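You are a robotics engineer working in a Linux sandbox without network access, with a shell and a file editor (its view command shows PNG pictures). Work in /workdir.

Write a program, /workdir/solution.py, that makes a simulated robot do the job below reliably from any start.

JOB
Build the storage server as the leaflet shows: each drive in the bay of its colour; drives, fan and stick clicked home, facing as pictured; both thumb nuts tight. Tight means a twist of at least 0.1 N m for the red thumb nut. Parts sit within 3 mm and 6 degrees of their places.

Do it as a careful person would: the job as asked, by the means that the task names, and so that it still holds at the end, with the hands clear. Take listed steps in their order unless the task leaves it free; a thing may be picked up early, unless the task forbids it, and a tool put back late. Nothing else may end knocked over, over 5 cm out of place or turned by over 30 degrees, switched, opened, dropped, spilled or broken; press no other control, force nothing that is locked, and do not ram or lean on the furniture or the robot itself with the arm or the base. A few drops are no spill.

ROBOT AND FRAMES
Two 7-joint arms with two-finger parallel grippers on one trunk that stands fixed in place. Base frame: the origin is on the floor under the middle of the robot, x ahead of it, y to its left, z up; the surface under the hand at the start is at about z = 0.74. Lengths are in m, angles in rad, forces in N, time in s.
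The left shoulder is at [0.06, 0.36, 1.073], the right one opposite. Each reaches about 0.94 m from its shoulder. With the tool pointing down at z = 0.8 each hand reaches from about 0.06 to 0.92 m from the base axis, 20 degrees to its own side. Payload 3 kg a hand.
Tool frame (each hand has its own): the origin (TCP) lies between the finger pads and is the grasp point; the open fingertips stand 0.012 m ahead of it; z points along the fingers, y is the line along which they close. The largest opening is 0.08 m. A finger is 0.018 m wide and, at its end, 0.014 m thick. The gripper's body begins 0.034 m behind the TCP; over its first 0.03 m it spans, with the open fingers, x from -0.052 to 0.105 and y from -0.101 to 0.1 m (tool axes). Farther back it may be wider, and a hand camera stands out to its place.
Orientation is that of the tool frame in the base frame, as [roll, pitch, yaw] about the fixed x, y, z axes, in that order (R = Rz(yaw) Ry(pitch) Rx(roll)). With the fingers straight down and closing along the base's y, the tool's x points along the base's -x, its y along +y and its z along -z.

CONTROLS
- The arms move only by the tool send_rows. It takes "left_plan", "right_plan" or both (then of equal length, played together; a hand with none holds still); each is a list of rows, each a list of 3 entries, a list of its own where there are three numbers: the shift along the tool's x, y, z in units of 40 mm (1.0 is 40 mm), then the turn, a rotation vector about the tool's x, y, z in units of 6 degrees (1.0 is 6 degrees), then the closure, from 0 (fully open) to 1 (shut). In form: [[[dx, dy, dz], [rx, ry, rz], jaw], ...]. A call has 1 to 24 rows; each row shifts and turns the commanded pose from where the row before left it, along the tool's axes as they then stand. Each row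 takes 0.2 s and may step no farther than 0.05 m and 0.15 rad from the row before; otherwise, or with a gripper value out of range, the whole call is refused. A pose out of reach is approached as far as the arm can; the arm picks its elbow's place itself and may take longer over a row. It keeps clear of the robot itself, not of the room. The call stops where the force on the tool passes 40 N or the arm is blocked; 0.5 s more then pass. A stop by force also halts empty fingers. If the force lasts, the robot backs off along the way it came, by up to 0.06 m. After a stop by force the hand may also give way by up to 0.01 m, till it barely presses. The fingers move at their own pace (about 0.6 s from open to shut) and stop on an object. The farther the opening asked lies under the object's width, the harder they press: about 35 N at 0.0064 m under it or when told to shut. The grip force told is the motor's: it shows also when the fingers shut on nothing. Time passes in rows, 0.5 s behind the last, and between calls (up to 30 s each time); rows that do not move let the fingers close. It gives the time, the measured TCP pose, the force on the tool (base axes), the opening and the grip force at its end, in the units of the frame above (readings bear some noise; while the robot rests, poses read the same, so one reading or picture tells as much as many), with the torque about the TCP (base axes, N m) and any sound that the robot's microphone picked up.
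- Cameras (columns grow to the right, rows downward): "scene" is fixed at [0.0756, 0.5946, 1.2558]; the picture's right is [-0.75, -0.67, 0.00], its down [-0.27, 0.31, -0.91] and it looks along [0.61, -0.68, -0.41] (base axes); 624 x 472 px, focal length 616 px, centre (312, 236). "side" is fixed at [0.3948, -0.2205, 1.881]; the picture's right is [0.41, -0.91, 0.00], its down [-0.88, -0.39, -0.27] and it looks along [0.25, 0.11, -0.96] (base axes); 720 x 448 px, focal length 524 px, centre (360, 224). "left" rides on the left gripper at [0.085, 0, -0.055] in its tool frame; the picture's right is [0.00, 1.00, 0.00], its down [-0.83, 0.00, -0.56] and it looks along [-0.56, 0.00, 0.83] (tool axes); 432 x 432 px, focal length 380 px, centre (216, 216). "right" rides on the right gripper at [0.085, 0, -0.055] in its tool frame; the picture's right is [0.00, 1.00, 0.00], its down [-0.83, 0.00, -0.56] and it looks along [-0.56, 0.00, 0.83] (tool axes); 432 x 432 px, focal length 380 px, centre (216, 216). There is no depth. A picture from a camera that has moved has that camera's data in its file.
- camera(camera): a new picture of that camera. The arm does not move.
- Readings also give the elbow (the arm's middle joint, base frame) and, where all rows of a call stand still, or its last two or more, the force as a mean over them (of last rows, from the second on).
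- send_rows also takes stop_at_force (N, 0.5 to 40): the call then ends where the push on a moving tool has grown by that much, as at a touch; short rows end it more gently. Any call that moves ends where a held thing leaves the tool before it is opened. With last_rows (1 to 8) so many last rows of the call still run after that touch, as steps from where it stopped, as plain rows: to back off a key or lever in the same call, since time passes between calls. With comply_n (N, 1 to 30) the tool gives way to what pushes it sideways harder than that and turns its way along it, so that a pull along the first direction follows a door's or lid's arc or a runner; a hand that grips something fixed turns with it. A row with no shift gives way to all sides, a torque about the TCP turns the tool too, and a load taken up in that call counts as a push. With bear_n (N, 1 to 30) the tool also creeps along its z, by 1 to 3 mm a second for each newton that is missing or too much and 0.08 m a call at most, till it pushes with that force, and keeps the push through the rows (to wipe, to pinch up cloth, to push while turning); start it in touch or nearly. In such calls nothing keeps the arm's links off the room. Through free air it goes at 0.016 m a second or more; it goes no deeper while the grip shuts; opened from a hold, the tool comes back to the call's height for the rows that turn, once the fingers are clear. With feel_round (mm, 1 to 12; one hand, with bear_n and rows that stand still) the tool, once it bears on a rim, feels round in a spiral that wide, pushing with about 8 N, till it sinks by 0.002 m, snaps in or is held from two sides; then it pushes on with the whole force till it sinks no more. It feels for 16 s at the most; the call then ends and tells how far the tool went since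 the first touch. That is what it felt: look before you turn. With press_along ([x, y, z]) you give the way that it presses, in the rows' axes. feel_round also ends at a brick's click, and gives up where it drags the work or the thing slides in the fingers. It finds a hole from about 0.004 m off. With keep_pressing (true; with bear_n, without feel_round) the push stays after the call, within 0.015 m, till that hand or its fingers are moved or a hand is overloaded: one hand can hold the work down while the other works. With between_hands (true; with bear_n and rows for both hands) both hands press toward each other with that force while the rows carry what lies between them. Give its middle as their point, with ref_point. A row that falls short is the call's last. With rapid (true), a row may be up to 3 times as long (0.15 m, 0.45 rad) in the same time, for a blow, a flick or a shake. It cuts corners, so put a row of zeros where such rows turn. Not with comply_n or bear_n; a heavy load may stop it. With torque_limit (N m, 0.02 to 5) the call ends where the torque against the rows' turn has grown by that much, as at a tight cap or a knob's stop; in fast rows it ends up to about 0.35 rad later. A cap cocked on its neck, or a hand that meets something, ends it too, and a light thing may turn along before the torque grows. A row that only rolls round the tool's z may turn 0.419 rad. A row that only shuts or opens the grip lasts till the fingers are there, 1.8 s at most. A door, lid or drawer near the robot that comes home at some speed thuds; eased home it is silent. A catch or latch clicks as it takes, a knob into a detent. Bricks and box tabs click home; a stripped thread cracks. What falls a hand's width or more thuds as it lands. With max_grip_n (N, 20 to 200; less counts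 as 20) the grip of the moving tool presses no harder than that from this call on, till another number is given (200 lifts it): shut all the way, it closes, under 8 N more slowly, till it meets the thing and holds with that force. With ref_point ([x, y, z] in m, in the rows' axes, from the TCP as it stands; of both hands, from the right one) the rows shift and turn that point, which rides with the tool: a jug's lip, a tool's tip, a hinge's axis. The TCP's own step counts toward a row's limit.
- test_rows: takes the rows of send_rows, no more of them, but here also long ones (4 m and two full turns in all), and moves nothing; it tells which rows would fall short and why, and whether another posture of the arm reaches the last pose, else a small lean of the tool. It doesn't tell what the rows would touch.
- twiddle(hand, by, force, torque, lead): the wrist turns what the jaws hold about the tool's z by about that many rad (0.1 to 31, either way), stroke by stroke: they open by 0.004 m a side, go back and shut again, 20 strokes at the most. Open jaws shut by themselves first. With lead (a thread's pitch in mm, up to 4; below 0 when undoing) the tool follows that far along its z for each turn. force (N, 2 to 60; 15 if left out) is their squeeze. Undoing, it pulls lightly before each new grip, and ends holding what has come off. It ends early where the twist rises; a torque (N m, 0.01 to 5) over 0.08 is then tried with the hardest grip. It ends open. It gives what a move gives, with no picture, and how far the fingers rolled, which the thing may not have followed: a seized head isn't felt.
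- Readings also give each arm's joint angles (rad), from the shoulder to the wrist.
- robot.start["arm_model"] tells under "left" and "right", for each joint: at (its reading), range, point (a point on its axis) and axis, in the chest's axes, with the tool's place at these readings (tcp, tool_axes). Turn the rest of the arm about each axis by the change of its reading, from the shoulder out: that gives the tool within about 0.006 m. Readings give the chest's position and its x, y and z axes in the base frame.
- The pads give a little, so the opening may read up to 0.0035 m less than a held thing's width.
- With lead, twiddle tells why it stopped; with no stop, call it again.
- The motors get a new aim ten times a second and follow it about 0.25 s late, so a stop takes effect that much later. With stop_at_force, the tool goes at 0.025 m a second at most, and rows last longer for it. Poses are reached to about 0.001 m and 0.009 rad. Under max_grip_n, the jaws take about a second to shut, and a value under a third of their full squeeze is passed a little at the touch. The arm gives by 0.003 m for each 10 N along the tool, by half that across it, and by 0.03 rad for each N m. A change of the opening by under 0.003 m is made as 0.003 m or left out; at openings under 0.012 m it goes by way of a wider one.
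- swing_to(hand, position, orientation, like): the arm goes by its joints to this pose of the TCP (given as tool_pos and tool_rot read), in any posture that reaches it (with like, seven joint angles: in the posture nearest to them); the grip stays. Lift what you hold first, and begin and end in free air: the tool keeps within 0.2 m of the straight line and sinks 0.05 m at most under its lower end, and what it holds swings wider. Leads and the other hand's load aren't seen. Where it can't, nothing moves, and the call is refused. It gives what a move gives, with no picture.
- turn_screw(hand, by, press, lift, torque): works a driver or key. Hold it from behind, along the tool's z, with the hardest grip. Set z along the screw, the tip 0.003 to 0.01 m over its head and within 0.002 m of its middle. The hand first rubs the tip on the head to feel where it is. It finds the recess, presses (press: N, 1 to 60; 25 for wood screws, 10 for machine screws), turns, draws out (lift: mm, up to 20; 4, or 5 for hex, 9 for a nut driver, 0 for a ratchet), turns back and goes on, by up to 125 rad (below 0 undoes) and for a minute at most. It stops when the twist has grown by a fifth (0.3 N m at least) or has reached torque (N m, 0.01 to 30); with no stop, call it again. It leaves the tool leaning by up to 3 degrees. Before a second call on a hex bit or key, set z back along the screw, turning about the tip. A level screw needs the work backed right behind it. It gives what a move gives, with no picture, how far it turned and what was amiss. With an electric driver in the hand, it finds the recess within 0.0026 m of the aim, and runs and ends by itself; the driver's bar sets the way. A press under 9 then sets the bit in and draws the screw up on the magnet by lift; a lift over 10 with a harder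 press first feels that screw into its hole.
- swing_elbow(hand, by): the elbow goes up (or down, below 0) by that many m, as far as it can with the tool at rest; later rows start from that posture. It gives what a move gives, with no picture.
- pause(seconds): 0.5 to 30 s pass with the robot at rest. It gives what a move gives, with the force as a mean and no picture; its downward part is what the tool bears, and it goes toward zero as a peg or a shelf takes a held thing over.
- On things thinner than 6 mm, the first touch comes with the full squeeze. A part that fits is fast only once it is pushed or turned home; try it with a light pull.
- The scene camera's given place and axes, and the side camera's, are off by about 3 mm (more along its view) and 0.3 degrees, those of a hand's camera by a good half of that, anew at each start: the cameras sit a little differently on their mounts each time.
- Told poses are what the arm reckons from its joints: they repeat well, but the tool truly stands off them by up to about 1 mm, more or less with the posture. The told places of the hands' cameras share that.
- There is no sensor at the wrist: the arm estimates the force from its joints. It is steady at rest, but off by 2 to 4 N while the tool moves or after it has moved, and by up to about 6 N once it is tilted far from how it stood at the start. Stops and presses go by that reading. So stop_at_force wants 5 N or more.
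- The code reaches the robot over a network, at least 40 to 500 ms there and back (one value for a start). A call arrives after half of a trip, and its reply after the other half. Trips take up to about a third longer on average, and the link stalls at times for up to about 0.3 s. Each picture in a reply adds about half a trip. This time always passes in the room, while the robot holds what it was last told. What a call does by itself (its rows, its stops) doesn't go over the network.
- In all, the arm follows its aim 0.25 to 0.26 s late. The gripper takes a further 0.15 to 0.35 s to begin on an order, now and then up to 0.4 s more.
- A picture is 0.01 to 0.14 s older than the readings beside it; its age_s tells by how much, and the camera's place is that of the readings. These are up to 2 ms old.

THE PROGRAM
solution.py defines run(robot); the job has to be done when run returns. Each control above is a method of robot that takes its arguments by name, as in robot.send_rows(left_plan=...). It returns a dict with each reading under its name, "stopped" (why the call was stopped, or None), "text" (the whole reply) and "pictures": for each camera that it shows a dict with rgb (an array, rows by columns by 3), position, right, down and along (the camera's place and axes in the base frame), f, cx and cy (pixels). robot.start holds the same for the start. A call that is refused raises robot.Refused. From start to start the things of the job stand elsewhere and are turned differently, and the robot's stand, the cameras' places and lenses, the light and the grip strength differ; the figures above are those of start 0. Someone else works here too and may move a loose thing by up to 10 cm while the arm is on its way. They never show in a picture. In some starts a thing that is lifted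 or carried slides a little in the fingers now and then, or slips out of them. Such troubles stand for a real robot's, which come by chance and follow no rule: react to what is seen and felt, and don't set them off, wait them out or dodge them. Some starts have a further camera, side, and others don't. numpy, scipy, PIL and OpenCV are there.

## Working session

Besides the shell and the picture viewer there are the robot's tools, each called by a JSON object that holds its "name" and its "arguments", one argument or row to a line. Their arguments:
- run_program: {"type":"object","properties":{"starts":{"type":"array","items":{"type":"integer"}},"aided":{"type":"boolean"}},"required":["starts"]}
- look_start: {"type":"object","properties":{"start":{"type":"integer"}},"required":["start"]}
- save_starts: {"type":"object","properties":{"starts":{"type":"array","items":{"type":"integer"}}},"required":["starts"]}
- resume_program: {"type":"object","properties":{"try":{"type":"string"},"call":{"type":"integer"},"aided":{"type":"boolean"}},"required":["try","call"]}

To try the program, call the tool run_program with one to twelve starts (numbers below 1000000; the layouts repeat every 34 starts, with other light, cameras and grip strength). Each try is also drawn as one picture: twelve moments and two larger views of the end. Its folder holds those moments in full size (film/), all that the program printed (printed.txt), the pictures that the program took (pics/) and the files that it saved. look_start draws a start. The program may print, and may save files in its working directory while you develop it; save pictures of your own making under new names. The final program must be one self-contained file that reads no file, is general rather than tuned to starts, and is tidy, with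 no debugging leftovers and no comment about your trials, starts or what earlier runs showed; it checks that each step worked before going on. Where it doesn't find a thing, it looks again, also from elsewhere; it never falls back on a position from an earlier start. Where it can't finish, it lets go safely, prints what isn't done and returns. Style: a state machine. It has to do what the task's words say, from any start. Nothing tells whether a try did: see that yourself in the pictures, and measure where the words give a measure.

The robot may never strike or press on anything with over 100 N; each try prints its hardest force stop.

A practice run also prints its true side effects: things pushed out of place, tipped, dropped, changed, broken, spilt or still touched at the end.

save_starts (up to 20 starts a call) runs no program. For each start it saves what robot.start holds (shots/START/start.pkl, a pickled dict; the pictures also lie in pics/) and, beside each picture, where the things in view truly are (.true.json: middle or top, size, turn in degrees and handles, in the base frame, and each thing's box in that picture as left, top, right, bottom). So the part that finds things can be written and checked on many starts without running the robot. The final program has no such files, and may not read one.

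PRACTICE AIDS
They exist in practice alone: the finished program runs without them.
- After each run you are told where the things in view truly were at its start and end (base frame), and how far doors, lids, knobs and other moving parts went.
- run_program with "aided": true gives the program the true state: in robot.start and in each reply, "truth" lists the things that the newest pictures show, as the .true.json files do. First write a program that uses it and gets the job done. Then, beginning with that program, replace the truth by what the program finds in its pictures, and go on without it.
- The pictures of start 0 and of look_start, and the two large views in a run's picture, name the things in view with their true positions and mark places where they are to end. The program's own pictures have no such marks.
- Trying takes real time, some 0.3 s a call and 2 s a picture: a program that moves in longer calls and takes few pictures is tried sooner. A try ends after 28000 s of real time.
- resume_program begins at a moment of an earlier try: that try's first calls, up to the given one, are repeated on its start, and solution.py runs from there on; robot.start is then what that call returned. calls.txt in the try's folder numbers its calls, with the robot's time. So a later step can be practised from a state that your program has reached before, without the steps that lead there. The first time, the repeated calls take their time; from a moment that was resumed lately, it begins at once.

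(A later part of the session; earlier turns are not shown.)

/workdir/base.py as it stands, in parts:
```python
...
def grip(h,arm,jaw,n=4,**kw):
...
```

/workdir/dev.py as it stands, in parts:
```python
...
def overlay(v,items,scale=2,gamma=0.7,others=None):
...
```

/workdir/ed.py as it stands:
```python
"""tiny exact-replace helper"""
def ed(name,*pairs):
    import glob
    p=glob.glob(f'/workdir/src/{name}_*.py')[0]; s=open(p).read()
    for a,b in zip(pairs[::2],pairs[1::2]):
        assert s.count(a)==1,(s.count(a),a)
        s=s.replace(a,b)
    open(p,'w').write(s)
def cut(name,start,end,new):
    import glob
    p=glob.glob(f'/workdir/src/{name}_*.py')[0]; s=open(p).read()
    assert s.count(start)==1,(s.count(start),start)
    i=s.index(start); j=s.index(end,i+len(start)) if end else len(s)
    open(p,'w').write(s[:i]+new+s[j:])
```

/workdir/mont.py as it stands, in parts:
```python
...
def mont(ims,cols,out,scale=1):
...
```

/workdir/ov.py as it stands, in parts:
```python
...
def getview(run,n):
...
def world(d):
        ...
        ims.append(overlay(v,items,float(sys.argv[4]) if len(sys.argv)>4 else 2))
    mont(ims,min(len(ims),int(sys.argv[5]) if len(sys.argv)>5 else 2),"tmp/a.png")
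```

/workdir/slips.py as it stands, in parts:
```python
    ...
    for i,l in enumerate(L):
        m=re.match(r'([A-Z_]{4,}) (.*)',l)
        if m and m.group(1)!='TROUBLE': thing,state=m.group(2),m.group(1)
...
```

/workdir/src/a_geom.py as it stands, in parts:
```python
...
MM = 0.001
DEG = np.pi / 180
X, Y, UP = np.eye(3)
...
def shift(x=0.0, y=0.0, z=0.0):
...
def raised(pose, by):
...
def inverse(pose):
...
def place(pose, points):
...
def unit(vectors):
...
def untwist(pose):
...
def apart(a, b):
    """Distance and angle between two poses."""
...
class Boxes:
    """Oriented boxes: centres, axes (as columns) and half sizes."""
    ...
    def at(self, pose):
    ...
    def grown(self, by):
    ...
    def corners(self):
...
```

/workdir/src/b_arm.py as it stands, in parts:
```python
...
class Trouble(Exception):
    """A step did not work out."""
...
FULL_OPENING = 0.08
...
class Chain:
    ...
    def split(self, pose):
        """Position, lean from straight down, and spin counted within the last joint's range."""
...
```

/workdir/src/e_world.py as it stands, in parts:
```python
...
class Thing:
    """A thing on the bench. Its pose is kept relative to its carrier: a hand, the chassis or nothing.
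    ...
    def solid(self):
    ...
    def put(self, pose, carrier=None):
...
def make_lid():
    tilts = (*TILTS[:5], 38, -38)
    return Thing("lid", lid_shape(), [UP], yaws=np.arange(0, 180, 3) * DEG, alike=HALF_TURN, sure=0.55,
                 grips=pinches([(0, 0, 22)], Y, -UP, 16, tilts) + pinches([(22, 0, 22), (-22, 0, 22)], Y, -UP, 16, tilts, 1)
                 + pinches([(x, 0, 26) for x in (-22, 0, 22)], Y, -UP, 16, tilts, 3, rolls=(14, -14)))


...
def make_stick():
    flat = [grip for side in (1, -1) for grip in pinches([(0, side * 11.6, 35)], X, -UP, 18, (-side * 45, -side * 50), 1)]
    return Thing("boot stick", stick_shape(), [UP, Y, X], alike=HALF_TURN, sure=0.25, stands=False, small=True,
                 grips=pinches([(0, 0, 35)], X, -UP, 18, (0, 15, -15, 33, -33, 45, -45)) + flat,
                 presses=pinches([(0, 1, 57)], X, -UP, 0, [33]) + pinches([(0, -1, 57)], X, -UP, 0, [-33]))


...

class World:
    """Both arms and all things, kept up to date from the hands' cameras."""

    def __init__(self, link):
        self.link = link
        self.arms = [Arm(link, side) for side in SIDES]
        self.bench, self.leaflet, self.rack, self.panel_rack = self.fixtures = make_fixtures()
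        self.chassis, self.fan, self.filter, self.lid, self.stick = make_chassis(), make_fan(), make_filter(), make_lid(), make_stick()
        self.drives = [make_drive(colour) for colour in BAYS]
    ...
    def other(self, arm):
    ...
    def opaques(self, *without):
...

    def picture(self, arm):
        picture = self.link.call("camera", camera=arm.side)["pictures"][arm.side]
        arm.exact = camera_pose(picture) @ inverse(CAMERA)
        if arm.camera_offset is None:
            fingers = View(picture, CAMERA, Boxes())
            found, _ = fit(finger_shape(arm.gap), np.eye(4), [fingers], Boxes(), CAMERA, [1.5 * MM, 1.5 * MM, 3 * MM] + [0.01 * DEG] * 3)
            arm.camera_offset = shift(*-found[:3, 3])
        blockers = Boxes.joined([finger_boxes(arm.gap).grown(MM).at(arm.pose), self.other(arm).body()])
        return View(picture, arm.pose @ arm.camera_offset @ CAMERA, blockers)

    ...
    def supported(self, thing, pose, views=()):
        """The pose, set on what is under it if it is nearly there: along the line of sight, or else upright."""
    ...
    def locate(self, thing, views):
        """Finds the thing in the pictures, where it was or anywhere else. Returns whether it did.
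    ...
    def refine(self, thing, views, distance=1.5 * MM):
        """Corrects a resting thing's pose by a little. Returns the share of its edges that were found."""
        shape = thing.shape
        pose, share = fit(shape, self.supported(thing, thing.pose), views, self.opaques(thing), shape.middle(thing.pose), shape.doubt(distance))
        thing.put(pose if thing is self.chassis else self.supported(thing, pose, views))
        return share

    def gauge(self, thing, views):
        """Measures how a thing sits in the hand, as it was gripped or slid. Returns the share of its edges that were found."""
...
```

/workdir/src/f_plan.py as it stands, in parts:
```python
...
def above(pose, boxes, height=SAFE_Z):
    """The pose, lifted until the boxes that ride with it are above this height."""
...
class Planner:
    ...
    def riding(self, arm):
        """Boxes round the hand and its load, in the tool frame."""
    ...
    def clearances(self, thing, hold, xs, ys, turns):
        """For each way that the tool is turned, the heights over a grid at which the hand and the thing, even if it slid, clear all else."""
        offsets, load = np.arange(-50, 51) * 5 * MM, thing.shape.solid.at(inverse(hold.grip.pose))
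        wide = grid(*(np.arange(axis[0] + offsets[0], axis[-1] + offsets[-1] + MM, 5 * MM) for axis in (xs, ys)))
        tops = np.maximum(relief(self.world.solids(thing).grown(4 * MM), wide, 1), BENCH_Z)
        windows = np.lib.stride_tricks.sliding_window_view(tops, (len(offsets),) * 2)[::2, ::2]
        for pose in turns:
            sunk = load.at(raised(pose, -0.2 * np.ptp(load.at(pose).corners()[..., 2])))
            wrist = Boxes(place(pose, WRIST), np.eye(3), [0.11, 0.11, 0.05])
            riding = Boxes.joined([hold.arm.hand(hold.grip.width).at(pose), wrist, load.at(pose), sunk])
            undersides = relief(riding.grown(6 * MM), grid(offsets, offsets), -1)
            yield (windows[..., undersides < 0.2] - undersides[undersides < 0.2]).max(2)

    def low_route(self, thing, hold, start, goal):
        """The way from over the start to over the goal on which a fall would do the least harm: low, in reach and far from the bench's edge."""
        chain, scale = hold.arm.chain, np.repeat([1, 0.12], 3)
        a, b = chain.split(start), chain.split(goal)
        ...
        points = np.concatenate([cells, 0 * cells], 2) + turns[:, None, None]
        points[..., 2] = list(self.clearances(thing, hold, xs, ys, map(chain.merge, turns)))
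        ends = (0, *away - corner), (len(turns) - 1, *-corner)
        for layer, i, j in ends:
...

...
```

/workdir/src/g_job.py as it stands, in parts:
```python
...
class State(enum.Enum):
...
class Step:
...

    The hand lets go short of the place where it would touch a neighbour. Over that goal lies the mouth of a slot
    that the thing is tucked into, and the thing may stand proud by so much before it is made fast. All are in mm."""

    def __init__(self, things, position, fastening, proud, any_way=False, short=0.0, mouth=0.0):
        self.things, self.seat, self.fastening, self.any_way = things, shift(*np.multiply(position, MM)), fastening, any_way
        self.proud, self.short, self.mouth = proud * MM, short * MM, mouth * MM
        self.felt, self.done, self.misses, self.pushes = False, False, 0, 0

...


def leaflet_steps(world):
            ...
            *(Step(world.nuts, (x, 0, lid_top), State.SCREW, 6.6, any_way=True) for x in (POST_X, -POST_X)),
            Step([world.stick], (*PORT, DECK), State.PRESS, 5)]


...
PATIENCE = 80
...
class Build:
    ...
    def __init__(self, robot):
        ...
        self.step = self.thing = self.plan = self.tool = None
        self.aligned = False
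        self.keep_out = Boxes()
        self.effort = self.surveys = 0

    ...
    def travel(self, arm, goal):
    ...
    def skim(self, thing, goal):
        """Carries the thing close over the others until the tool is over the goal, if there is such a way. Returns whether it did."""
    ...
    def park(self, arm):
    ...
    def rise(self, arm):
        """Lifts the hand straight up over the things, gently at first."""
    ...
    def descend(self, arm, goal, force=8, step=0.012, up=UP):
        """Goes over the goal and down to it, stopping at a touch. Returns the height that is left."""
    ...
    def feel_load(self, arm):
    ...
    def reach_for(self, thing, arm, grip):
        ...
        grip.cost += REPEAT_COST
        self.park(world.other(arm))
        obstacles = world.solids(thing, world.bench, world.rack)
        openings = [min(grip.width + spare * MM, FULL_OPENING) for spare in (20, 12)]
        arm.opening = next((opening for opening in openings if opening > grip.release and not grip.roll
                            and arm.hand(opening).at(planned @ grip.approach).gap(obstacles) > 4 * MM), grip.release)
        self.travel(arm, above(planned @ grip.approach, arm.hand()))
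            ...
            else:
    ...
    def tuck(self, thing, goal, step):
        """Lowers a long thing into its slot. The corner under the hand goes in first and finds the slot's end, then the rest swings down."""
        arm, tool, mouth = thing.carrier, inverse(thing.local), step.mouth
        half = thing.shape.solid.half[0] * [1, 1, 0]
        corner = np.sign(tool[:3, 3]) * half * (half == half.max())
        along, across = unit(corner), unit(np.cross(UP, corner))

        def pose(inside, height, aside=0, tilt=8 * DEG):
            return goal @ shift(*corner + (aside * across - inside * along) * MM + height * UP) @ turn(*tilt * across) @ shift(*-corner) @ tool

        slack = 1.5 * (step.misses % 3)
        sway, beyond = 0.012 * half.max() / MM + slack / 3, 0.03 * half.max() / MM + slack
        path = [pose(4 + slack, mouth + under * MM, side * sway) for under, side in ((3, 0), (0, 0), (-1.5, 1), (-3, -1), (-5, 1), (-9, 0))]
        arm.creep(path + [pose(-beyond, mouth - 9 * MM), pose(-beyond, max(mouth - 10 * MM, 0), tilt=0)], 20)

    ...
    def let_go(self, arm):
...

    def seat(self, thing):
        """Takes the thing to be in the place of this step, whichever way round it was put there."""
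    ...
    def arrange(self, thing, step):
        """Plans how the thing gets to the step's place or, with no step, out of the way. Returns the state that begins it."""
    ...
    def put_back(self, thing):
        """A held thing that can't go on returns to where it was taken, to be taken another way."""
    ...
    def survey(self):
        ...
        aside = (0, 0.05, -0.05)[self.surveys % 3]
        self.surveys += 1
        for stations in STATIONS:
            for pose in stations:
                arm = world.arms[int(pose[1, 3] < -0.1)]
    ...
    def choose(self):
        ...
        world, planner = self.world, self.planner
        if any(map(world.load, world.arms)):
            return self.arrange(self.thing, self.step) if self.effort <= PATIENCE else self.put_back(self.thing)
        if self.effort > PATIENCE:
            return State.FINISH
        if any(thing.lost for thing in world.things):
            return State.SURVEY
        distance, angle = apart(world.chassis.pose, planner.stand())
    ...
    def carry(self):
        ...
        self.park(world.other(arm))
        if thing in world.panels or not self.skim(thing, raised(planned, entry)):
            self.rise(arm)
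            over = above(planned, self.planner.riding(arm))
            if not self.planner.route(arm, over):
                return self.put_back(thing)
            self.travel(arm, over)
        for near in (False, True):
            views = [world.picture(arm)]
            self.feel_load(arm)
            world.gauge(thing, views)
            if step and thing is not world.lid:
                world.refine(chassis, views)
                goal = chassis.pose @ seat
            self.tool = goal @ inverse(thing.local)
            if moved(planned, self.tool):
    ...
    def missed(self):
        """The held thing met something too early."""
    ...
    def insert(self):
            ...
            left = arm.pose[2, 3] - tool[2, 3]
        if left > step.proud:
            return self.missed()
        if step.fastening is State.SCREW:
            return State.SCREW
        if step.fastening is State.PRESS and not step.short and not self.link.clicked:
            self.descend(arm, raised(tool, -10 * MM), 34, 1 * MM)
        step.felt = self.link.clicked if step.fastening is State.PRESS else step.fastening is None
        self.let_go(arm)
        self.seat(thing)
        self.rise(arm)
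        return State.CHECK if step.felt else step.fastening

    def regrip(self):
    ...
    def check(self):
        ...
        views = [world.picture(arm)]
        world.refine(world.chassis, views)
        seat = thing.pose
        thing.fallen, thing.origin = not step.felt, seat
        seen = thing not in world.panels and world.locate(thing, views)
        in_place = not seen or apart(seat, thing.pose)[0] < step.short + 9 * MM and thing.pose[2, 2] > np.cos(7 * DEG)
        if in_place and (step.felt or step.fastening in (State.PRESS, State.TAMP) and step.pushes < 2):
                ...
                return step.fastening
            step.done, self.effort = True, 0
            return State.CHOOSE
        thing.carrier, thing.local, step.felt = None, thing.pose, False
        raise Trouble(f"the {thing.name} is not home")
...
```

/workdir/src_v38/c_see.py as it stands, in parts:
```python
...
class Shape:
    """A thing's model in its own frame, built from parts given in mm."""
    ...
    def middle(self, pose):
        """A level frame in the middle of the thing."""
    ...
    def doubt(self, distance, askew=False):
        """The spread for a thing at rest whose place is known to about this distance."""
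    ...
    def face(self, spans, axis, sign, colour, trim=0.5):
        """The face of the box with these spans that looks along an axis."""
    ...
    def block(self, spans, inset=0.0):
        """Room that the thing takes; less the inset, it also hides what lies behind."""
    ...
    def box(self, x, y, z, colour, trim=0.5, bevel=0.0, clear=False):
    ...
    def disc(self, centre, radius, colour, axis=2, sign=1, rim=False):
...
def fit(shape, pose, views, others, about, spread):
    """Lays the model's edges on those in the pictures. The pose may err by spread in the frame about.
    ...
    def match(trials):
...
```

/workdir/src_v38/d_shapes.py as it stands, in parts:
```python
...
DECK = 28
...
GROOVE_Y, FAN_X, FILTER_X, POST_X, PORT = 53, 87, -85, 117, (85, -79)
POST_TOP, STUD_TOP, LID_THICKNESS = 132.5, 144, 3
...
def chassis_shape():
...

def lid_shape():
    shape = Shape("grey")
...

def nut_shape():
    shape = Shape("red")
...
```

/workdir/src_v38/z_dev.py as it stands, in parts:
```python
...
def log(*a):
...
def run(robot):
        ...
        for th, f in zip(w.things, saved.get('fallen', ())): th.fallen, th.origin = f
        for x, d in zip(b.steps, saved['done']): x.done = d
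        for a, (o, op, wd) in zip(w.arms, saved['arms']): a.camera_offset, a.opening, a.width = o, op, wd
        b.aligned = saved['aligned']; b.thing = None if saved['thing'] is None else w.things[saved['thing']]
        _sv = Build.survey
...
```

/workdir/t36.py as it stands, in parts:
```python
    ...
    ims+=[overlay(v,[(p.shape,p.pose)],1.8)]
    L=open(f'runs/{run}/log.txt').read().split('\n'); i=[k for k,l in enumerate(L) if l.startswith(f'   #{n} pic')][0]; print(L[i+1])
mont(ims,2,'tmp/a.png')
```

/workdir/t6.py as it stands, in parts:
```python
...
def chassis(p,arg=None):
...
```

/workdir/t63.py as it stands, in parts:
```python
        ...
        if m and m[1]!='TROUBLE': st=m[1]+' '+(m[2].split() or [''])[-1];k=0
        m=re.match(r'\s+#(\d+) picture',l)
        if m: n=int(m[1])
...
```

```bash
cd /workdir && rm -rf src_v39 && cp -r src src_v39 && cat > tmp/e1.py <<'E'
from ed import *
# lid as part of the chassis
cut('d','def lid_shape():','def nut_shape','''def lid_shape(shape, z=0):
    """Adds the lid, with its handle, holes and vents, to a shape at this height."""
    top = z + LID_THICKNESS
    shape.box((-129, 129), (-58, 58), (z, top), "grey")
    shape.box((-45, 45), (-8, 8), (z + 16, z + 28), "light", bevel=1.7)
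    for sign in (-1, 1):
        shape.box(sorted((33 * sign, 45 * sign)), (-8, 8), (top, z + 16), "light")
        shape.disc((POST_X * sign, 0, top), 2.8, "any")
        for y in (24, 32, 40, 48):
            shape.face([(-80, 80), (sign * y - 1.5, sign * y + 1.5), (z, top + 0.1)], 2, 1, "any")
    return shape


''')
ed('e','Thing("lid", lid_shape(),','Thing("lid", lid_shape(Shape("grey")),',
'''    def picture(self, arm):''','''    def merge_lid(self):
        """From now on the lid, which hides most of the chassis, is seen as a part of it."""
        self.chassis.shape, self.lid.shape.opaque = lid_shape(chassis_shape(), POST_TOP), Boxes()

    def picture(self, arm):''',
'''        """Corrects a resting thing's pose by a little. Returns the share of its edges that were found."""
        shape = thing.shape
        pose, share = fit(shape, self.supported(thing, thing.pose), views, self.opaques(thing), shape.middle(thing.pose), shape.doubt(distance))
        thing.put(pose if thing is self.chassis else self.supported(thing, pose, views))
        return share
''','''        """Corrects a resting thing's pose by a little. Returns the share of its edges that were found."""
        shape = thing.shape
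        pose, share = fit(shape, self.supported(thing, thing.pose), views, self.opaques(thing), shape.middle(thing.pose), shape.doubt(distance))
        if share > FAIR_SHARE:
            thing.put(pose if thing is self.chassis else self.supported(thing, pose, views))
        return share
''',
'''class World:''','''FAIR_SHARE = 0.25


class World:''')
ed('g',
'''    The hand lets go short of the place where it would touch a neighbour. Over that goal lies the mouth of a slot
    that the thing is tucked into, and the thing may stand proud by so much before it is made fast. All are in mm."""

    def __init__(self, things, position, fastening, proud, any_way=False, short=0.0, mouth=0.0):
''','''    The hand lets go short of the place where it would touch a neighbour. Over that goal lies the mouth of a slot
    that the thing is tucked into, and the thing may stand proud by so much before it is made fast. Where the lid
    would hide the place from the hand's camera, the hand first stops at a lookout. All are in mm."""

    def __init__(self, things, position, fastening, proud, any_way=False, short=0.0, mouth=0.0, lookout=(0, 0, 0)):
''',
'''        self.proud, self.short, self.mouth = proud * MM, short * MM, mouth * MM
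''','''        self.proud, self.short, self.mouth, self.lookout = proud * MM, short * MM, mouth * MM, np.multiply(lookout, MM)
''',
'''State.PRESS, 5)]''','''State.PRESS, 5, lookout=(0, -14, 42))]''',
'''        """Lowers a long thing into its slot. The corner under the hand goes in first and finds the slot's end, then the rest swings down."""
        arm, tool, mouth = thing.carrier, inverse(thing.local), step.mouth
        half = thing.shape.solid.half[0] * [1, 1, 0]
        corner = np.sign(tool[:3, 3]) * half * (half == half.max())
        along, across = unit(corner), unit(np.cross(UP, corner))

        def pose(inside, height, aside=0, tilt=8 * DEG):
''','''        """Lowers a long thing into its slot. One corner goes in first and finds the slot's end, then the rest swings down.

        Of a panel it is the corner under the hand, whose place is known best."""
        arm, tool, mouth = thing.carrier, inverse(thing.local), step.mouth
        half = thing.shape.solid.half[0] * [1, 1, 0]
        corner = np.sign(tool[:3, 3]) * half * (half == half.max()) * (1 if thing in self.world.panels else -1)
        along, across = unit(corner), unit(np.cross(UP, corner))

        def pose(inside, height, aside=0, tilt=8.3 * DEG):
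''',
'''        sway, beyond = 0.012 * half.max() / MM + slack / 3, 0.03 * half.max() / MM + slack
''','''        sway, beyond = 0.012 * half.max() / MM + slack / 3, 0.7 + 0.013 * half.max() / MM + slack
''',
'''max(mouth - 10 * MM, 0), tilt=0)], 20)''','''max(mouth - 12 * MM, 0), tilt=0)], 20)''',
'''        if any(map(world.load, world.arms)):
            return self.arrange(self.thing, self.step) if self.effort <= PATIENCE else self.put_back(self.thing)
        if self.effort > PATIENCE:
            return State.FINISH
        if any(thing.lost for thing in world.things):
''','''        if any(map(world.load, world.arms)):
            return self.put_back(self.thing) if self.effort > PATIENCE or self.unsure else self.arrange(self.thing, self.step)
        if self.effort > PATIENCE:
            return State.FINISH
        if self.unsure or any(thing.lost for thing in world.things):
''',
'''        self.aligned = False
''','''        self.aligned = self.unsure = False
''',
'''        self.surveys += 1
''','''        self.surveys += 1
        world.chassis.lost, self.unsure = world.chassis.lost or self.unsure, False
''',
'''        if thing in world.panels or not self.skim(thing, raised(planned, entry)):
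''','''        lookout = chassis.pose[:3, :3] @ step.lookout if step else np.zeros(3)
        if thing in world.panels or not self.skim(thing, shift(*lookout) @ raised(planned, entry)):
''',
'''            over = above(planned, self.planner.riding(arm))
''','''            over = above(shift(*lookout) @ planned, self.planner.riding(arm))
''',
'''        for near in (False, True):
            views = [world.picture(arm)]
            self.feel_load(arm)
            world.gauge(thing, views)
            if step and thing is not world.lid:
                world.refine(chassis, views)
                goal = chassis.pose @ seat
''','''        for near in (False,) if lookout.any() else (False, True):
            views = [world.picture(arm)]
            self.feel_load(arm)
            world.gauge(thing, views)
            if step and thing is not world.lid:
                self.find_chassis(views)
                goal = chassis.pose @ seat
''',
'''    def seat(self, thing):''','''    def find_chassis(self, views):
        """Measures the chassis anew. If its edges are in sight but not where they were, it has to be looked for."""
        self.unsure = 0 < self.world.refine(self.world.chassis, views) <= FAIR_SHARE
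        if self.unsure:
            raise Trouble("the chassis has moved")

    def seat(self, thing):''',
'''        if left > step.proud:
            return self.missed()
''','''        pushed = step.fastening is State.PRESS and not step.short and not self.link.clicked
        if left > step.proud or pushed and left < MM:
            return self.missed()
''',
'''        if step.fastening is State.PRESS and not step.short and not self.link.clicked:
            self.descend(arm, raised(tool, -10 * MM), 34, 1 * MM)
        step.felt = self.link.clicked if step.fastening is State.PRESS else step.fastening is None
        self.let_go(arm)
        self.seat(thing)
        self.rise(arm)
        return State.CHECK if step.felt else step.fastening
''','''        if pushed:
            self.descend(arm, raised(tool, -10 * MM), 34, 1 * MM)
        step.felt = step.fastening is State.PRESS and self.link.clicked
        self.let_go(arm)
        self.seat(thing)
        self.rise(arm)
        return step.fastening if step.fastening and not step.felt else State.CHECK
''',
'''        world.refine(world.chassis, views)
        seat = thing.pose
        thing.fallen, thing.origin = not step.felt, seat
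        seen = thing not in world.panels and world.locate(thing, views)
''','''        if step.fastening:
            world.refine(world.chassis, views)
        seat = thing.pose
        thing.fallen, thing.origin = step.fastening and not step.felt, seat
        seen = thing not in world.panels and world.locate(thing, views)
        step.felt |= seen and not step.fastening
''',
'''            step.done, self.effort = True, 0
            return State.CHOOSE
''','''            if thing is world.lid:
                world.merge_lid()
            step.done, self.effort = True, 0
            return State.CHOOSE
''')
ed('f','''        """For each way that the tool is turned, the heights over a grid at which the hand and the thing, even if it slid, clear all else."""
        offsets, load = np.arange(-50, 51) * 5 * MM, thing.shape.solid.at(inverse(hold.grip.pose))
''','''        """For each way that the tool is turned, the heights over a grid at which the hand and the thing, even if it slid, clear all else."""
        offsets, load = np.arange(-50, 51) * 5 * MM, thing.shape.solid.at(inverse(hold.grip.pose))
        load = load.grown(0.06 * np.linalg.norm(load.corners(), axis=2).max() - 2 * MM)
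''',
'''            sunk = load.at(raised(pose, -0.2 * np.ptp''','''            sunk = load.at(raised(pose, -0.15 * np.ptp''',
'''riding.grown(6 * MM)''','''riding.grown(7 * MM)''',
'''        points[..., 2] = list(self.clearances(thing, hold, xs, ys, map(chain.merge, turns)))
''','''        heights = np.array(list(self.clearances(thing, hold, xs, ys, map(chain.merge, np.linspace(turns[0], turns[-1], 2 * len(turns) - 1)))))
        points[..., 2] = maximum_filter1d(heights, 3, axis=0)[::2]
''')
ed('z','''        for x, d in zip(b.steps, saved['done']): x.done = d
''','''        for x, d in zip(b.steps, saved['done']): x.done = d
        if b.steps[8].done: w.merge_lid()
''')
E
PYTHONPATH=$PYTHONPATH:. python tmp/e1.py; sed -n 1,30p src/a_geom.py; grep -n "def grown" -A4 src/a_geom.py; cat dev.py | head -30
```

```text
import contextlib
import enum
import itertools
from collections import namedtuple

import cv2
import numpy as np
from scipy.sparse import csr_matrix
from scipy.sparse.csgraph import dijkstra
from scipy.spatial.transform import Rotation

MM = 0.001
DEG = np.pi / 180
X, Y, UP = np.eye(3)
BENCH_Z = 0.74
SIDES = ("left", "right")


# ---------------------------------------------------------------- geometry

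def frame(position=(0, 0, 0), rotation=None):
    pose = np.eye(4)
    pose[:3, 3] = position
    if rotation is not None:
        pose[:3, :3] = rotation
    return pose


def shift(x=0.0, y=0.0, z=0.0):
    return frame((x, y, z))
110:    def grown(self, by):
111-        return Boxes(self.centre, self.axes, np.maximum(self.half + by, 0.1 * MM))
112-
113-    def corners(self):
114-        signs = np.array(list(itertools.product((-1, 1), repeat=3)))
"""offline helpers"""
import glob,pickle,sys,time,json
_src=''.join(open(f).read() for f in sorted(glob.glob('/workdir/src/[a-y]_*.py')))
exec(compile(_src,'all','exec'))
np.set_printoptions(precision=2,suppress=True,linewidth=180)
def load(f): return pickle.load(open(f,'rb'))
def toolof(p):
    return frame(p['position'],np.transpose([p['right'],p['down'],p['along']]))@inverse(CAMERA)
def mkview(p,offset=(0,0,0),gap=0.08):
    T=toolof(p)
    v=View(p,T@shift(*offset)@CAMERA,finger_boxes(gap).grown(0.002).at(T)); v.rgb=p['rgb']; v.tool=T
    return v
def overlay(v,items,scale=2,gamma=0.7,others=None):
    im=cv2.resize(np.ascontiguousarray(v.rgb[:,:,::-1]),None,fx=scale,fy=scale,interpolation=cv2.INTER_CUBIC)
    im=(255*(im/255.)**gamma).astype(np.uint8)
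    allb=Boxes.joined([s.opaque.at(p) for s,p in items]+([others] if others is not None else []))
    for shape,pose in items:
        e=shape.edges
        P=place(pose,e[:,:3]);T=e[:,3:6]@pose[:3,:3].T;N=e[:,6:9]@pose[:3,:3].T
        te=unit(v.eye-P);N=np.where(e[:,10:]>0,te,N);P=P+e[:,10:]*unit(np.cross(T,te))
        sh=v.shows(P,N,allb)
        a=v.project(P[sh])[0];b=unit(v.project(P[sh]+MM*T[sh])[0]-a)
        for p,t in zip(a,b):
            q=(p+0.5)*scale-0.5
            cv2.line(im,tuple(np.rint((q-2*t)*16).astype(int)),tuple(np.rint((q+2*t)*16).astype(int)),(255,0,255),1,cv2.LINE_AA,4)
    return im
from mont import mont
def crop(rgb,x0,y0,x1,y1,s=5,gamma=0.6):
    im=cv2.resize(np.ascontiguousarray(rgb[y0:y1,x0:x1,::-1]),None,fx=s,fy=s,interpolation=cv2.INTER_CUBIC); return (255*(im/255.)**gamma).astype(np.uint8)
import re
```

```bash
cd /workdir && cat > tmp/e2.py <<'E'
from ed import *
ed('a','''from scipy.sparse import csr_matrix
''','''from scipy.ndimage import maximum_filter1d
from scipy.sparse import csr_matrix
''')
ed('g','''        if any(map(world.load, world.arms)):
            return self.put_back(self.thing) if self.effort > PATIENCE or self.unsure else self.arrange(self.thing, self.step)
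        if self.effort > PATIENCE:
            return State.FINISH
        if self.unsure or any(thing.lost for thing in world.things):
''','''        if any(map(world.load, world.arms)):
            if self.effort > PATIENCE:
                return self.put_back(self.thing)
            return State.SURVEY if self.unsure else self.arrange(self.thing, self.step)
        if self.effort > PATIENCE:
            return State.FINISH
        if self.unsure or any(thing.lost for thing in world.things):
''',
'''        world.chassis.lost, self.unsure = world.chassis.lost or self.unsure, False
''','',
'''                self.park(world.other(arm))
                arm.opening = 0.05 if arm.camera_offset is None else FULL_OPENING
                self.travel(arm, shift(0, aside, -abs(aside)) @ pose)
                views.append(world.picture(arm))
''','''                if not world.load(arm):
                    self.park(world.other(arm))
                    arm.opening = 0.05 if arm.camera_offset is None else FULL_OPENING
                    self.travel(arm, shift(0, aside, -abs(aside)) @ pose)
                    views.append(world.picture(arm))
            world.chassis.lost, self.unsure = world.chassis.lost or self.unsure, False
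''')
E
PYTHONPATH=$PYTHONPATH:. python tmp/e2.py; cat t63.py | head -30; cat > t64.py <<'E'
from dev import *
from ov import getview, world
import sys
for f in sorted(glob.glob(f'runs/{sys.argv[1]}/log.txt')):
    run=f.split('/')[1]; state=''; closed=False; out=[]
    for l in open(f):
        m=re.match(r'([A-Z_]{4,}) (.*)',l)
        if m: state=m.group(1)[:5]+' '+m.group(2).split(' ')[-1]
        if state=='CHECK lid': closed=True; continue
        m=re.match(r'   #(\d+) picture',l)
        if m and closed and state[:5] in('CARRY','CHECK') and state[6:] in('nut','stick'):
            v=getview(run,m.group(1)); w=world(v.d)
            tr=[t for t in v.d['truth'] if 'chassis' in t['name'] or 'base' in t['name']]
            if apart(w.lid.pose,w.chassis.pose)[0]>0.14: continue
            if 'ref' not in globals() or ref[0]!=run: ref=(run,w.chassis.pose.copy())
            w.chassis.put(ref[1]); w.merge_lid(); s=w.refine(w.chassis,[v]); d=untwist(inverse(ref[1])@w.chassis.pose)
            seat=(117,0,140) if state[6:]=='nut' and (inverse(ref[1])@v.d['tool'])[0,3]>0 else (-117,0,140) if state[6:]=='nut' else (85,-79,37)
            e=place(inverse(ref[1])@w.chassis.pose,np.array(seat)*MM)/MM-seat
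            out.append(f"{state[:2]}{state[6]}{s:.2f}[{e[0]:.1f},{e[1]:.1f},{e[2]:.1f}]")
    print(run[-4:],' '.join(out))
E
python t64.py '039*'
```

```text
"""t63.py GLOB: chassis refine errors against truth by state"""
from dev import *
import re,collections
S=collections.defaultdict(list)
for d in sorted(glob.glob(sys.argv[1])):
    st=None;n=None;k=0
    for l in open(d+'/log.txt'):
        m=re.match(r'([A-Z_]+) (.*)',l)
        if m and m[1]!='TROUBLE': st=m[1]+' '+(m[2].split() or [''])[-1];k=0
        m=re.match(r'\s+#(\d+) picture',l)
        if m: n=int(m[1])
        m=re.match(r'\s+refine chassis ([\d.]+) +\(([-\d.]+),([-\d.]+),([-\d.]+) h([-\d.]+)',l)
        if m:
            v=load(f'{d}/v{n:03d}.pkl'); t=[t for t in v['truth'] or [] if t['name']=='server chassis']
            if not t: continue
            t=t[0]; sh,x,y,z,h=map(float,m.groups()); c=place(shift(x*MM,y*MM)@turn(z=h*DEG),[0,-0.01415,0])[:2]
            k+=1; S[st,k].append([sh,*(c-t['centre'][:2])*1000,z,wrapped((h-t['yaw'])*DEG)/DEG])
for k,a in sorted(S.items()):
    a=np.array(a); print(k,len(a),'share',np.percentile(a[:,0],[0,10,50]),'mean',a[:,1:].mean(0),'sd',a[:,1:].std(0),'max',np.abs(a[:,1:]-a[:,1:].mean(0)).max(0))
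1074 CAn0.52[-0.8,-0.5,0.0] CAn0.52[-0.9,-0.2,0.1] CHn0.66[-0.1,-1.1,0.9] CAn0.44[0.8,-0.3,0.9] CAn0.39[0.7,-0.4,1.2] CHn0.66[0.1,-0.1,-0.1] CAs0.66[-0.4,-1.0,1.2] CAs0.60[0.5,-1.3,1.3] CHs0.74[-0.1,-1.2,0.1]
1075 CAn0.55[-0.2,-0.3,1.2] CAn0.56[-0.2,-0.2,1.4] CHn0.59[0.6,-1.7,0.5] CAn0.35[0.6,-1.1,0.7] CAn0.28[0.1,-0.2,0.5] CHn0.55[0.7,-1.1,0.8] CAs0.69[1.1,-0.9,0.3] CAs0.64[-0.2,-1.3,1.6] CHs0.67[1.3,-0.8,0.5]
1076 CAn0.37[0.4,-1.1,1.9] CAn0.35[0.5,-1.5,2.3] CHn0.62[0.1,-1.5,1.4] CAn0.38[0.2,0.4,1.8] CAn0.35[-0.0,0.4,1.9] CHn0.60[-0.5,0.4,0.8] CAs0.62[-0.7,-1.7,1.9] CAs0.72[-0.2,-1.7,1.8] CHs0.59[0.4,-2.3,1.2]
1077 CAn0.54[-0.1,-1.0,1.7] CAn0.45[-0.7,-1.1,1.6] CHn0.46[-0.4,-1.7,1.4] CAn0.00[-0.0,-0.0,-0.0] CAn0.00[-0.0,-0.0,-0.0] CAn0.68[-0.2,0.1,1.0] CAn0.70[0.5,-0.0,1.4] CHn0.80[-0.2,-0.1,0.8] CAs0.57[0.1,0.3,1.5] CAs0.67[0.8,0.1,1.9] CHs0.63[-0.7,0.7,0.6] CHs0.64[-0.8,0.9,0.6] CAs0.25[-0.0,-0.0,-0.0] CAs0.19[-0.0,-0.0,-0.0] CHs0.68[-0.9,0.5,1.3] CHs0.70[-0.9,0.2,1.1]
1078 CAn0.05[-0.0,-0.0,-0.0] CAn0.05[-0.0,-0.0,-0.0] CHn0.08[-0.0,-0.0,-0.0]
1079 CAn0.41[-0.7,0.0,1.0] CAn0.40[-0.5,0.3,0.9] CHn0.64[-0.3,-0.4,0.2] CAn0.60[-0.1,-0.1,0.9] CAn0.60[0.1,-0.4,0.9] CHn0.74[-0.6,-1.6,0.3] CAs0.70[0.5,-0.7,1.7] CAs0.77[-0.2,-1.2,1.6] CHs0.67[0.7,-0.7,0.6]
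1080 CAn0.60[0.2,0.3,1.1] CAn0.61[-0.4,0.6,1.5] CAn0.42[0.7,-1.2,1.6] CAn0.40[0.8,-1.2,1.9] CHn0.74[0.6,-1.1,1.2] CAn0.56[-0.1,0.7,1.4] CAn0.54[-0.2,0.8,1.6] CHn0.61[-0.5,-1.8,1.5] CAs0.70[0.6,-2.3,1.0] CAs0.75[-0.3,-2.4,1.9] CHs0.66[0.7,-2.0,0.9]
1081 
1082 CAn0.60[-0.0,-2.8,0.9] CAn0.59[0.1,-2.6,1.0] CHn0.52[-0.3,-2.8,0.9] CAn0.51[1.0,0.1,0.9] CAn0.53[0.7,-0.5,1.0] CHn0.49[0.6,-0.3,1.8]
1083 CAn0.63[0.2,-0.8,1.0] CAn0.62[-0.1,-0.7,1.0] CHn0.57[-0.0,-1.8,0.1] CAn0.60[-0.4,0.2,0.6] CAn0.59[-0.5,0.1,0.7] CHn0.68[-0.0,0.0,0.8]
1084 CAn0.54[0.1,-0.1,1.0] CAn0.53[0.3,-0.4,1.2] CHn0.69[0.6,-0.3,1.5] CAn0.38[0.1,-1.6,2.8] CAn0.31[-0.4,-1.8,2.5] CHn0.61[0.6,-2.1,1.6] CAs0.58[0.6,-0.1,1.6] CAs0.56[0.5,0.2,1.5] CHs0.62[1.4,-0.3,0.7]
1085 CAn0.62[0.3,0.0,0.7] CAn0.63[0.3,0.1,0.5] CHn0.65[-0.3,-0.5,0.7] CAn0.62[0.2,0.4,1.1] CAn0.60[0.2,0.4,1.0] CHn0.44[0.1,0.4,1.2] CAs0.62[-0.5,-1.4,1.2] CAs0.78[-0.2,-1.8,0.7] CAs0.61[-0.5,-1.6,1.0] CAs0.86[-0.3,-2.0,1.5] CHs0.65[-1.2,-1.7,0.3]
```

```bash
cd /workdir && cat > t65.py <<'E'
from dev import *
from ov import getview, world
ims=[]
for a in sys.argv[1:]:
    run,k=a.split(':'); k=int(k); L=open(f'runs/{run}/log.txt').read().split('\n')
    i=[j for j,l in enumerate(L) if l.startswith('CHECK lid')][-1]
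    ns=[int(re.match(r'   #(\d+)',L[j]).group(1)) for j in range(i,len(L)-1) if 'picture' in L[j] and 'gauge' in L[j+1]]
    v=getview(run,ns[k]); w=world(v.d); w.merge_lid(); w.chassis.put(w.chassis.pose); print(w.refine(w.chassis,[v]))
    ims.append(overlay(v,[(w.chassis.shape,w.chassis.pose)],1.6,others=v.blockers))
mont(ims,min(3,len(ims)),'tmp/a.png')
E
python t65.py 039_start1082:1 039_start1084:3 039_start1075:3 039_start1080:-2 039_start1080:-1 039_start1076:1
```

```text
0.5947538289194039
0.3103910328426319
0.29156792815106464
0.6937443175673773
0.7854699040219377
0.3483638472173041
```

View /workdir/tmp/a.png

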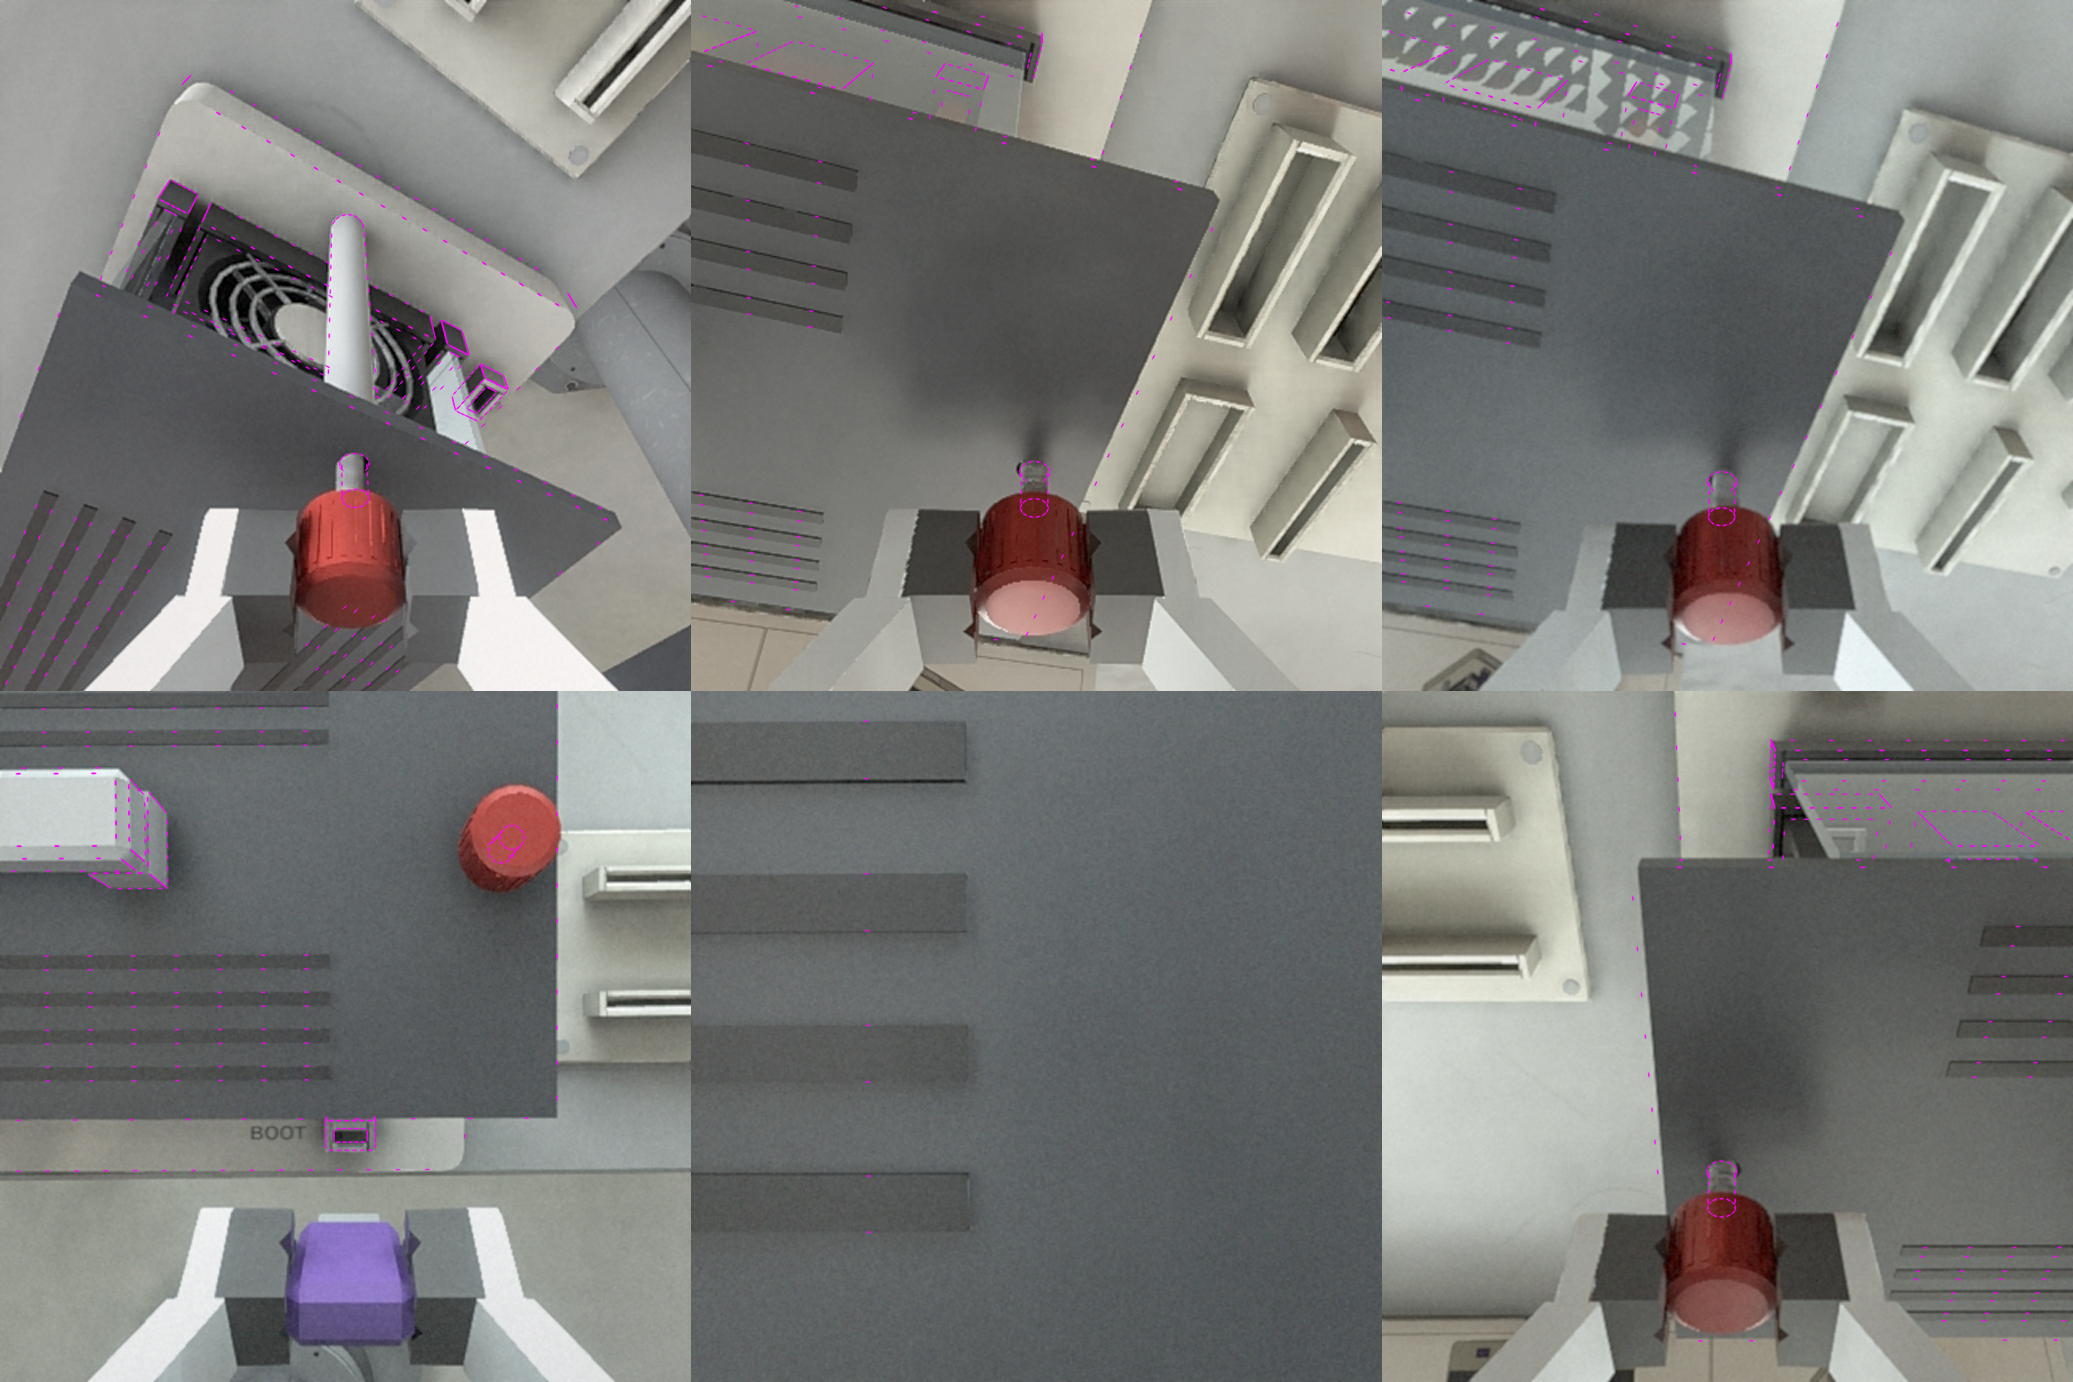

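```bash
cd /workdir && cat > tmp/e3.py <<'E'
from ed import *
ed('d','''def nut_shape():''','''def server_shape():
    """The chassis under its lid. Glare on the panels hides what is between them."""
    shape = lid_shape(chassis_shape(), POST_TOP)
    shape.block([(-100, 100), (-GROOVE_Y, GROOVE_Y), (DECK, 130)])
    return shape


def nut_shape():''')
ed('e','lid_shape(chassis_shape(), POST_TOP), Boxes()','server_shape(), Boxes()','FAIR_SHARE = 0.25','FAIR_SHARE = 0.2')
E
PYTHONPATH=$PYTHONPATH:. python tmp/e3.py; python t64.py '039*' | sed 's/\[[^]]*\]//g'; grep -n "PICK boot" -A 12 runs/039_start1080/log.txt | grep picture; grep -n "CHECK boot" -A 2 runs/039_start1080/log.txt | grep picture
```

```text
1074 CAn0.54 CAn0.56 CHn0.67 CAn0.70 CAn0.67 CHn0.66 CAs0.66 CAs0.60 CHs0.74
1075 CAn0.56 CAn0.58 CHn0.59 CAn0.63 CAn0.61 CHn0.55 CAs0.69 CAs0.64 CHs0.67
1076 CAn0.57 CAn0.57 CHn0.62 CAn0.60 CAn0.60 CHn0.60 CAs0.62 CAs0.72 CHs0.59
1077 CAn0.61 CAn0.64 CHn0.68 CAn0.00 CAn0.00 CAn0.68 CAn0.70 CHn0.80 CAs0.57 CAs0.67 CHs0.63 CHs0.64 CAs0.53 CAs0.46 CHs0.68 CHs0.70
1078 CAn0.07 CAn0.07 CHn0.09
1079 CAn0.63 CAn0.64 CHn0.66 CAn0.60 CAn0.60 CHn0.74 CAs0.70 CAs0.77 CHs0.67
1080 CAn0.60 CAn0.61 CAn0.55 CAn0.56 CHn0.74 CAn0.55 CAn0.54 CHn0.63 CAs0.70 CAs0.75 CHs0.66
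1081 
1082 CAn0.61 CAn0.61 CHn0.74 CAn0.56 CAn0.58 CHn0.62
1083 CAn0.62 CAn0.62 CHn0.58 CAn0.60 CAn0.59 CHn0.68
1084 CAn0.57 CAn0.57 CHn0.70 CAn0.59 CAn0.55 CHn0.61 CAs0.58 CAs0.56 CHs0.62
1085 CAn0.63 CAn0.63 CHn0.65 CAn0.62 CAn0.60 CHn0.72 CAs0.62 CAs0.78 CAs0.61 CAs0.86 CHs0.65
580-   #348 picture left
583-   #350 picture left
606-   #365 picture left
```

```bash
cd /workdir && cat > t66.py <<'E'
from dev import *
from ov import getview, world
ims=[]
for f in sorted(glob.glob('runs/03[89]*/v*.pkl')):
    if len(ims)>=24: break
    n=int(f[-7:-4]); run=f.split('/')[1]
    if n<150 or run not in ('039_start1080','039_start1082','038_start1065','039_start1076'): continue
    d=load(f); st=[p for nme,p,l in d['things'] if nme=='boot stick'][0]
    cam=d['camera']; c=place(st,[0,0,0.025]); loc=(c-cam[:3,3])@cam[:3,:3]
    if not 0.05<loc[2]<0.26: continue
    px=215.5+d['pic']['f']*loc[:2]/loc[2]; r=int(0.032*380/loc[2])
    if (px<r).any() or (px>432-r).any(): continue
    face=unit(cam[:3,3]-c)@st[:3,1]
    im=cv2.resize(d['pic']['rgb'][int(px[1])-r:int(px[1])+r,int(px[0])-r:int(px[0])+r,::-1],(240,240),interpolation=cv2.INTER_CUBIC).copy()
    cv2.putText(im,f"{run[-4:]} {n} y{face:.1f}",(2,14),0,0.5,(0,0,255),1); ims.append(im)
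mont(ims,8,'tmp/a.png'); print(len(ims))
E
python t66.py; python - <<'E'
import json,glob
for f in sorted(glob.glob('/workdir/shots/*/pics/*scene.true.json'))[:3]:
    d=json.load(open(f)); d=d if isinstance(d,list) else d.get('things',d)
    print([t for t in d if 'stick' in t['name']])
E
```

```text
22
[{'name': 'purple boot stick', 'centre': [0.76, 0.205, 0.765], 'size': [0.018, 0.009, 0.042], 'yaw': -90.0, 'tilt': 0, 'foot_top_z': [0.744, 0.786], 'box': [125, 319, 140, 344]}]
[{'name': 'purple boot stick', 'centre': [0.76, 0.205, 0.765], 'size': [0.018, 0.009, 0.042], 'yaw': -90.0, 'tilt': 0, 'foot_top_z': [0.744, 0.786], 'box': [139, 332, 154, 358]}]
[{'name': 'purple boot stick', 'centre': [0.71, 0.305, 0.765], 'size': [0.018, 0.009, 0.042], 'yaw': -90.0, 'tilt': 0, 'foot_top_z': [0.744, 0.786], 'box': [199, 340, 213, 367]}]
```

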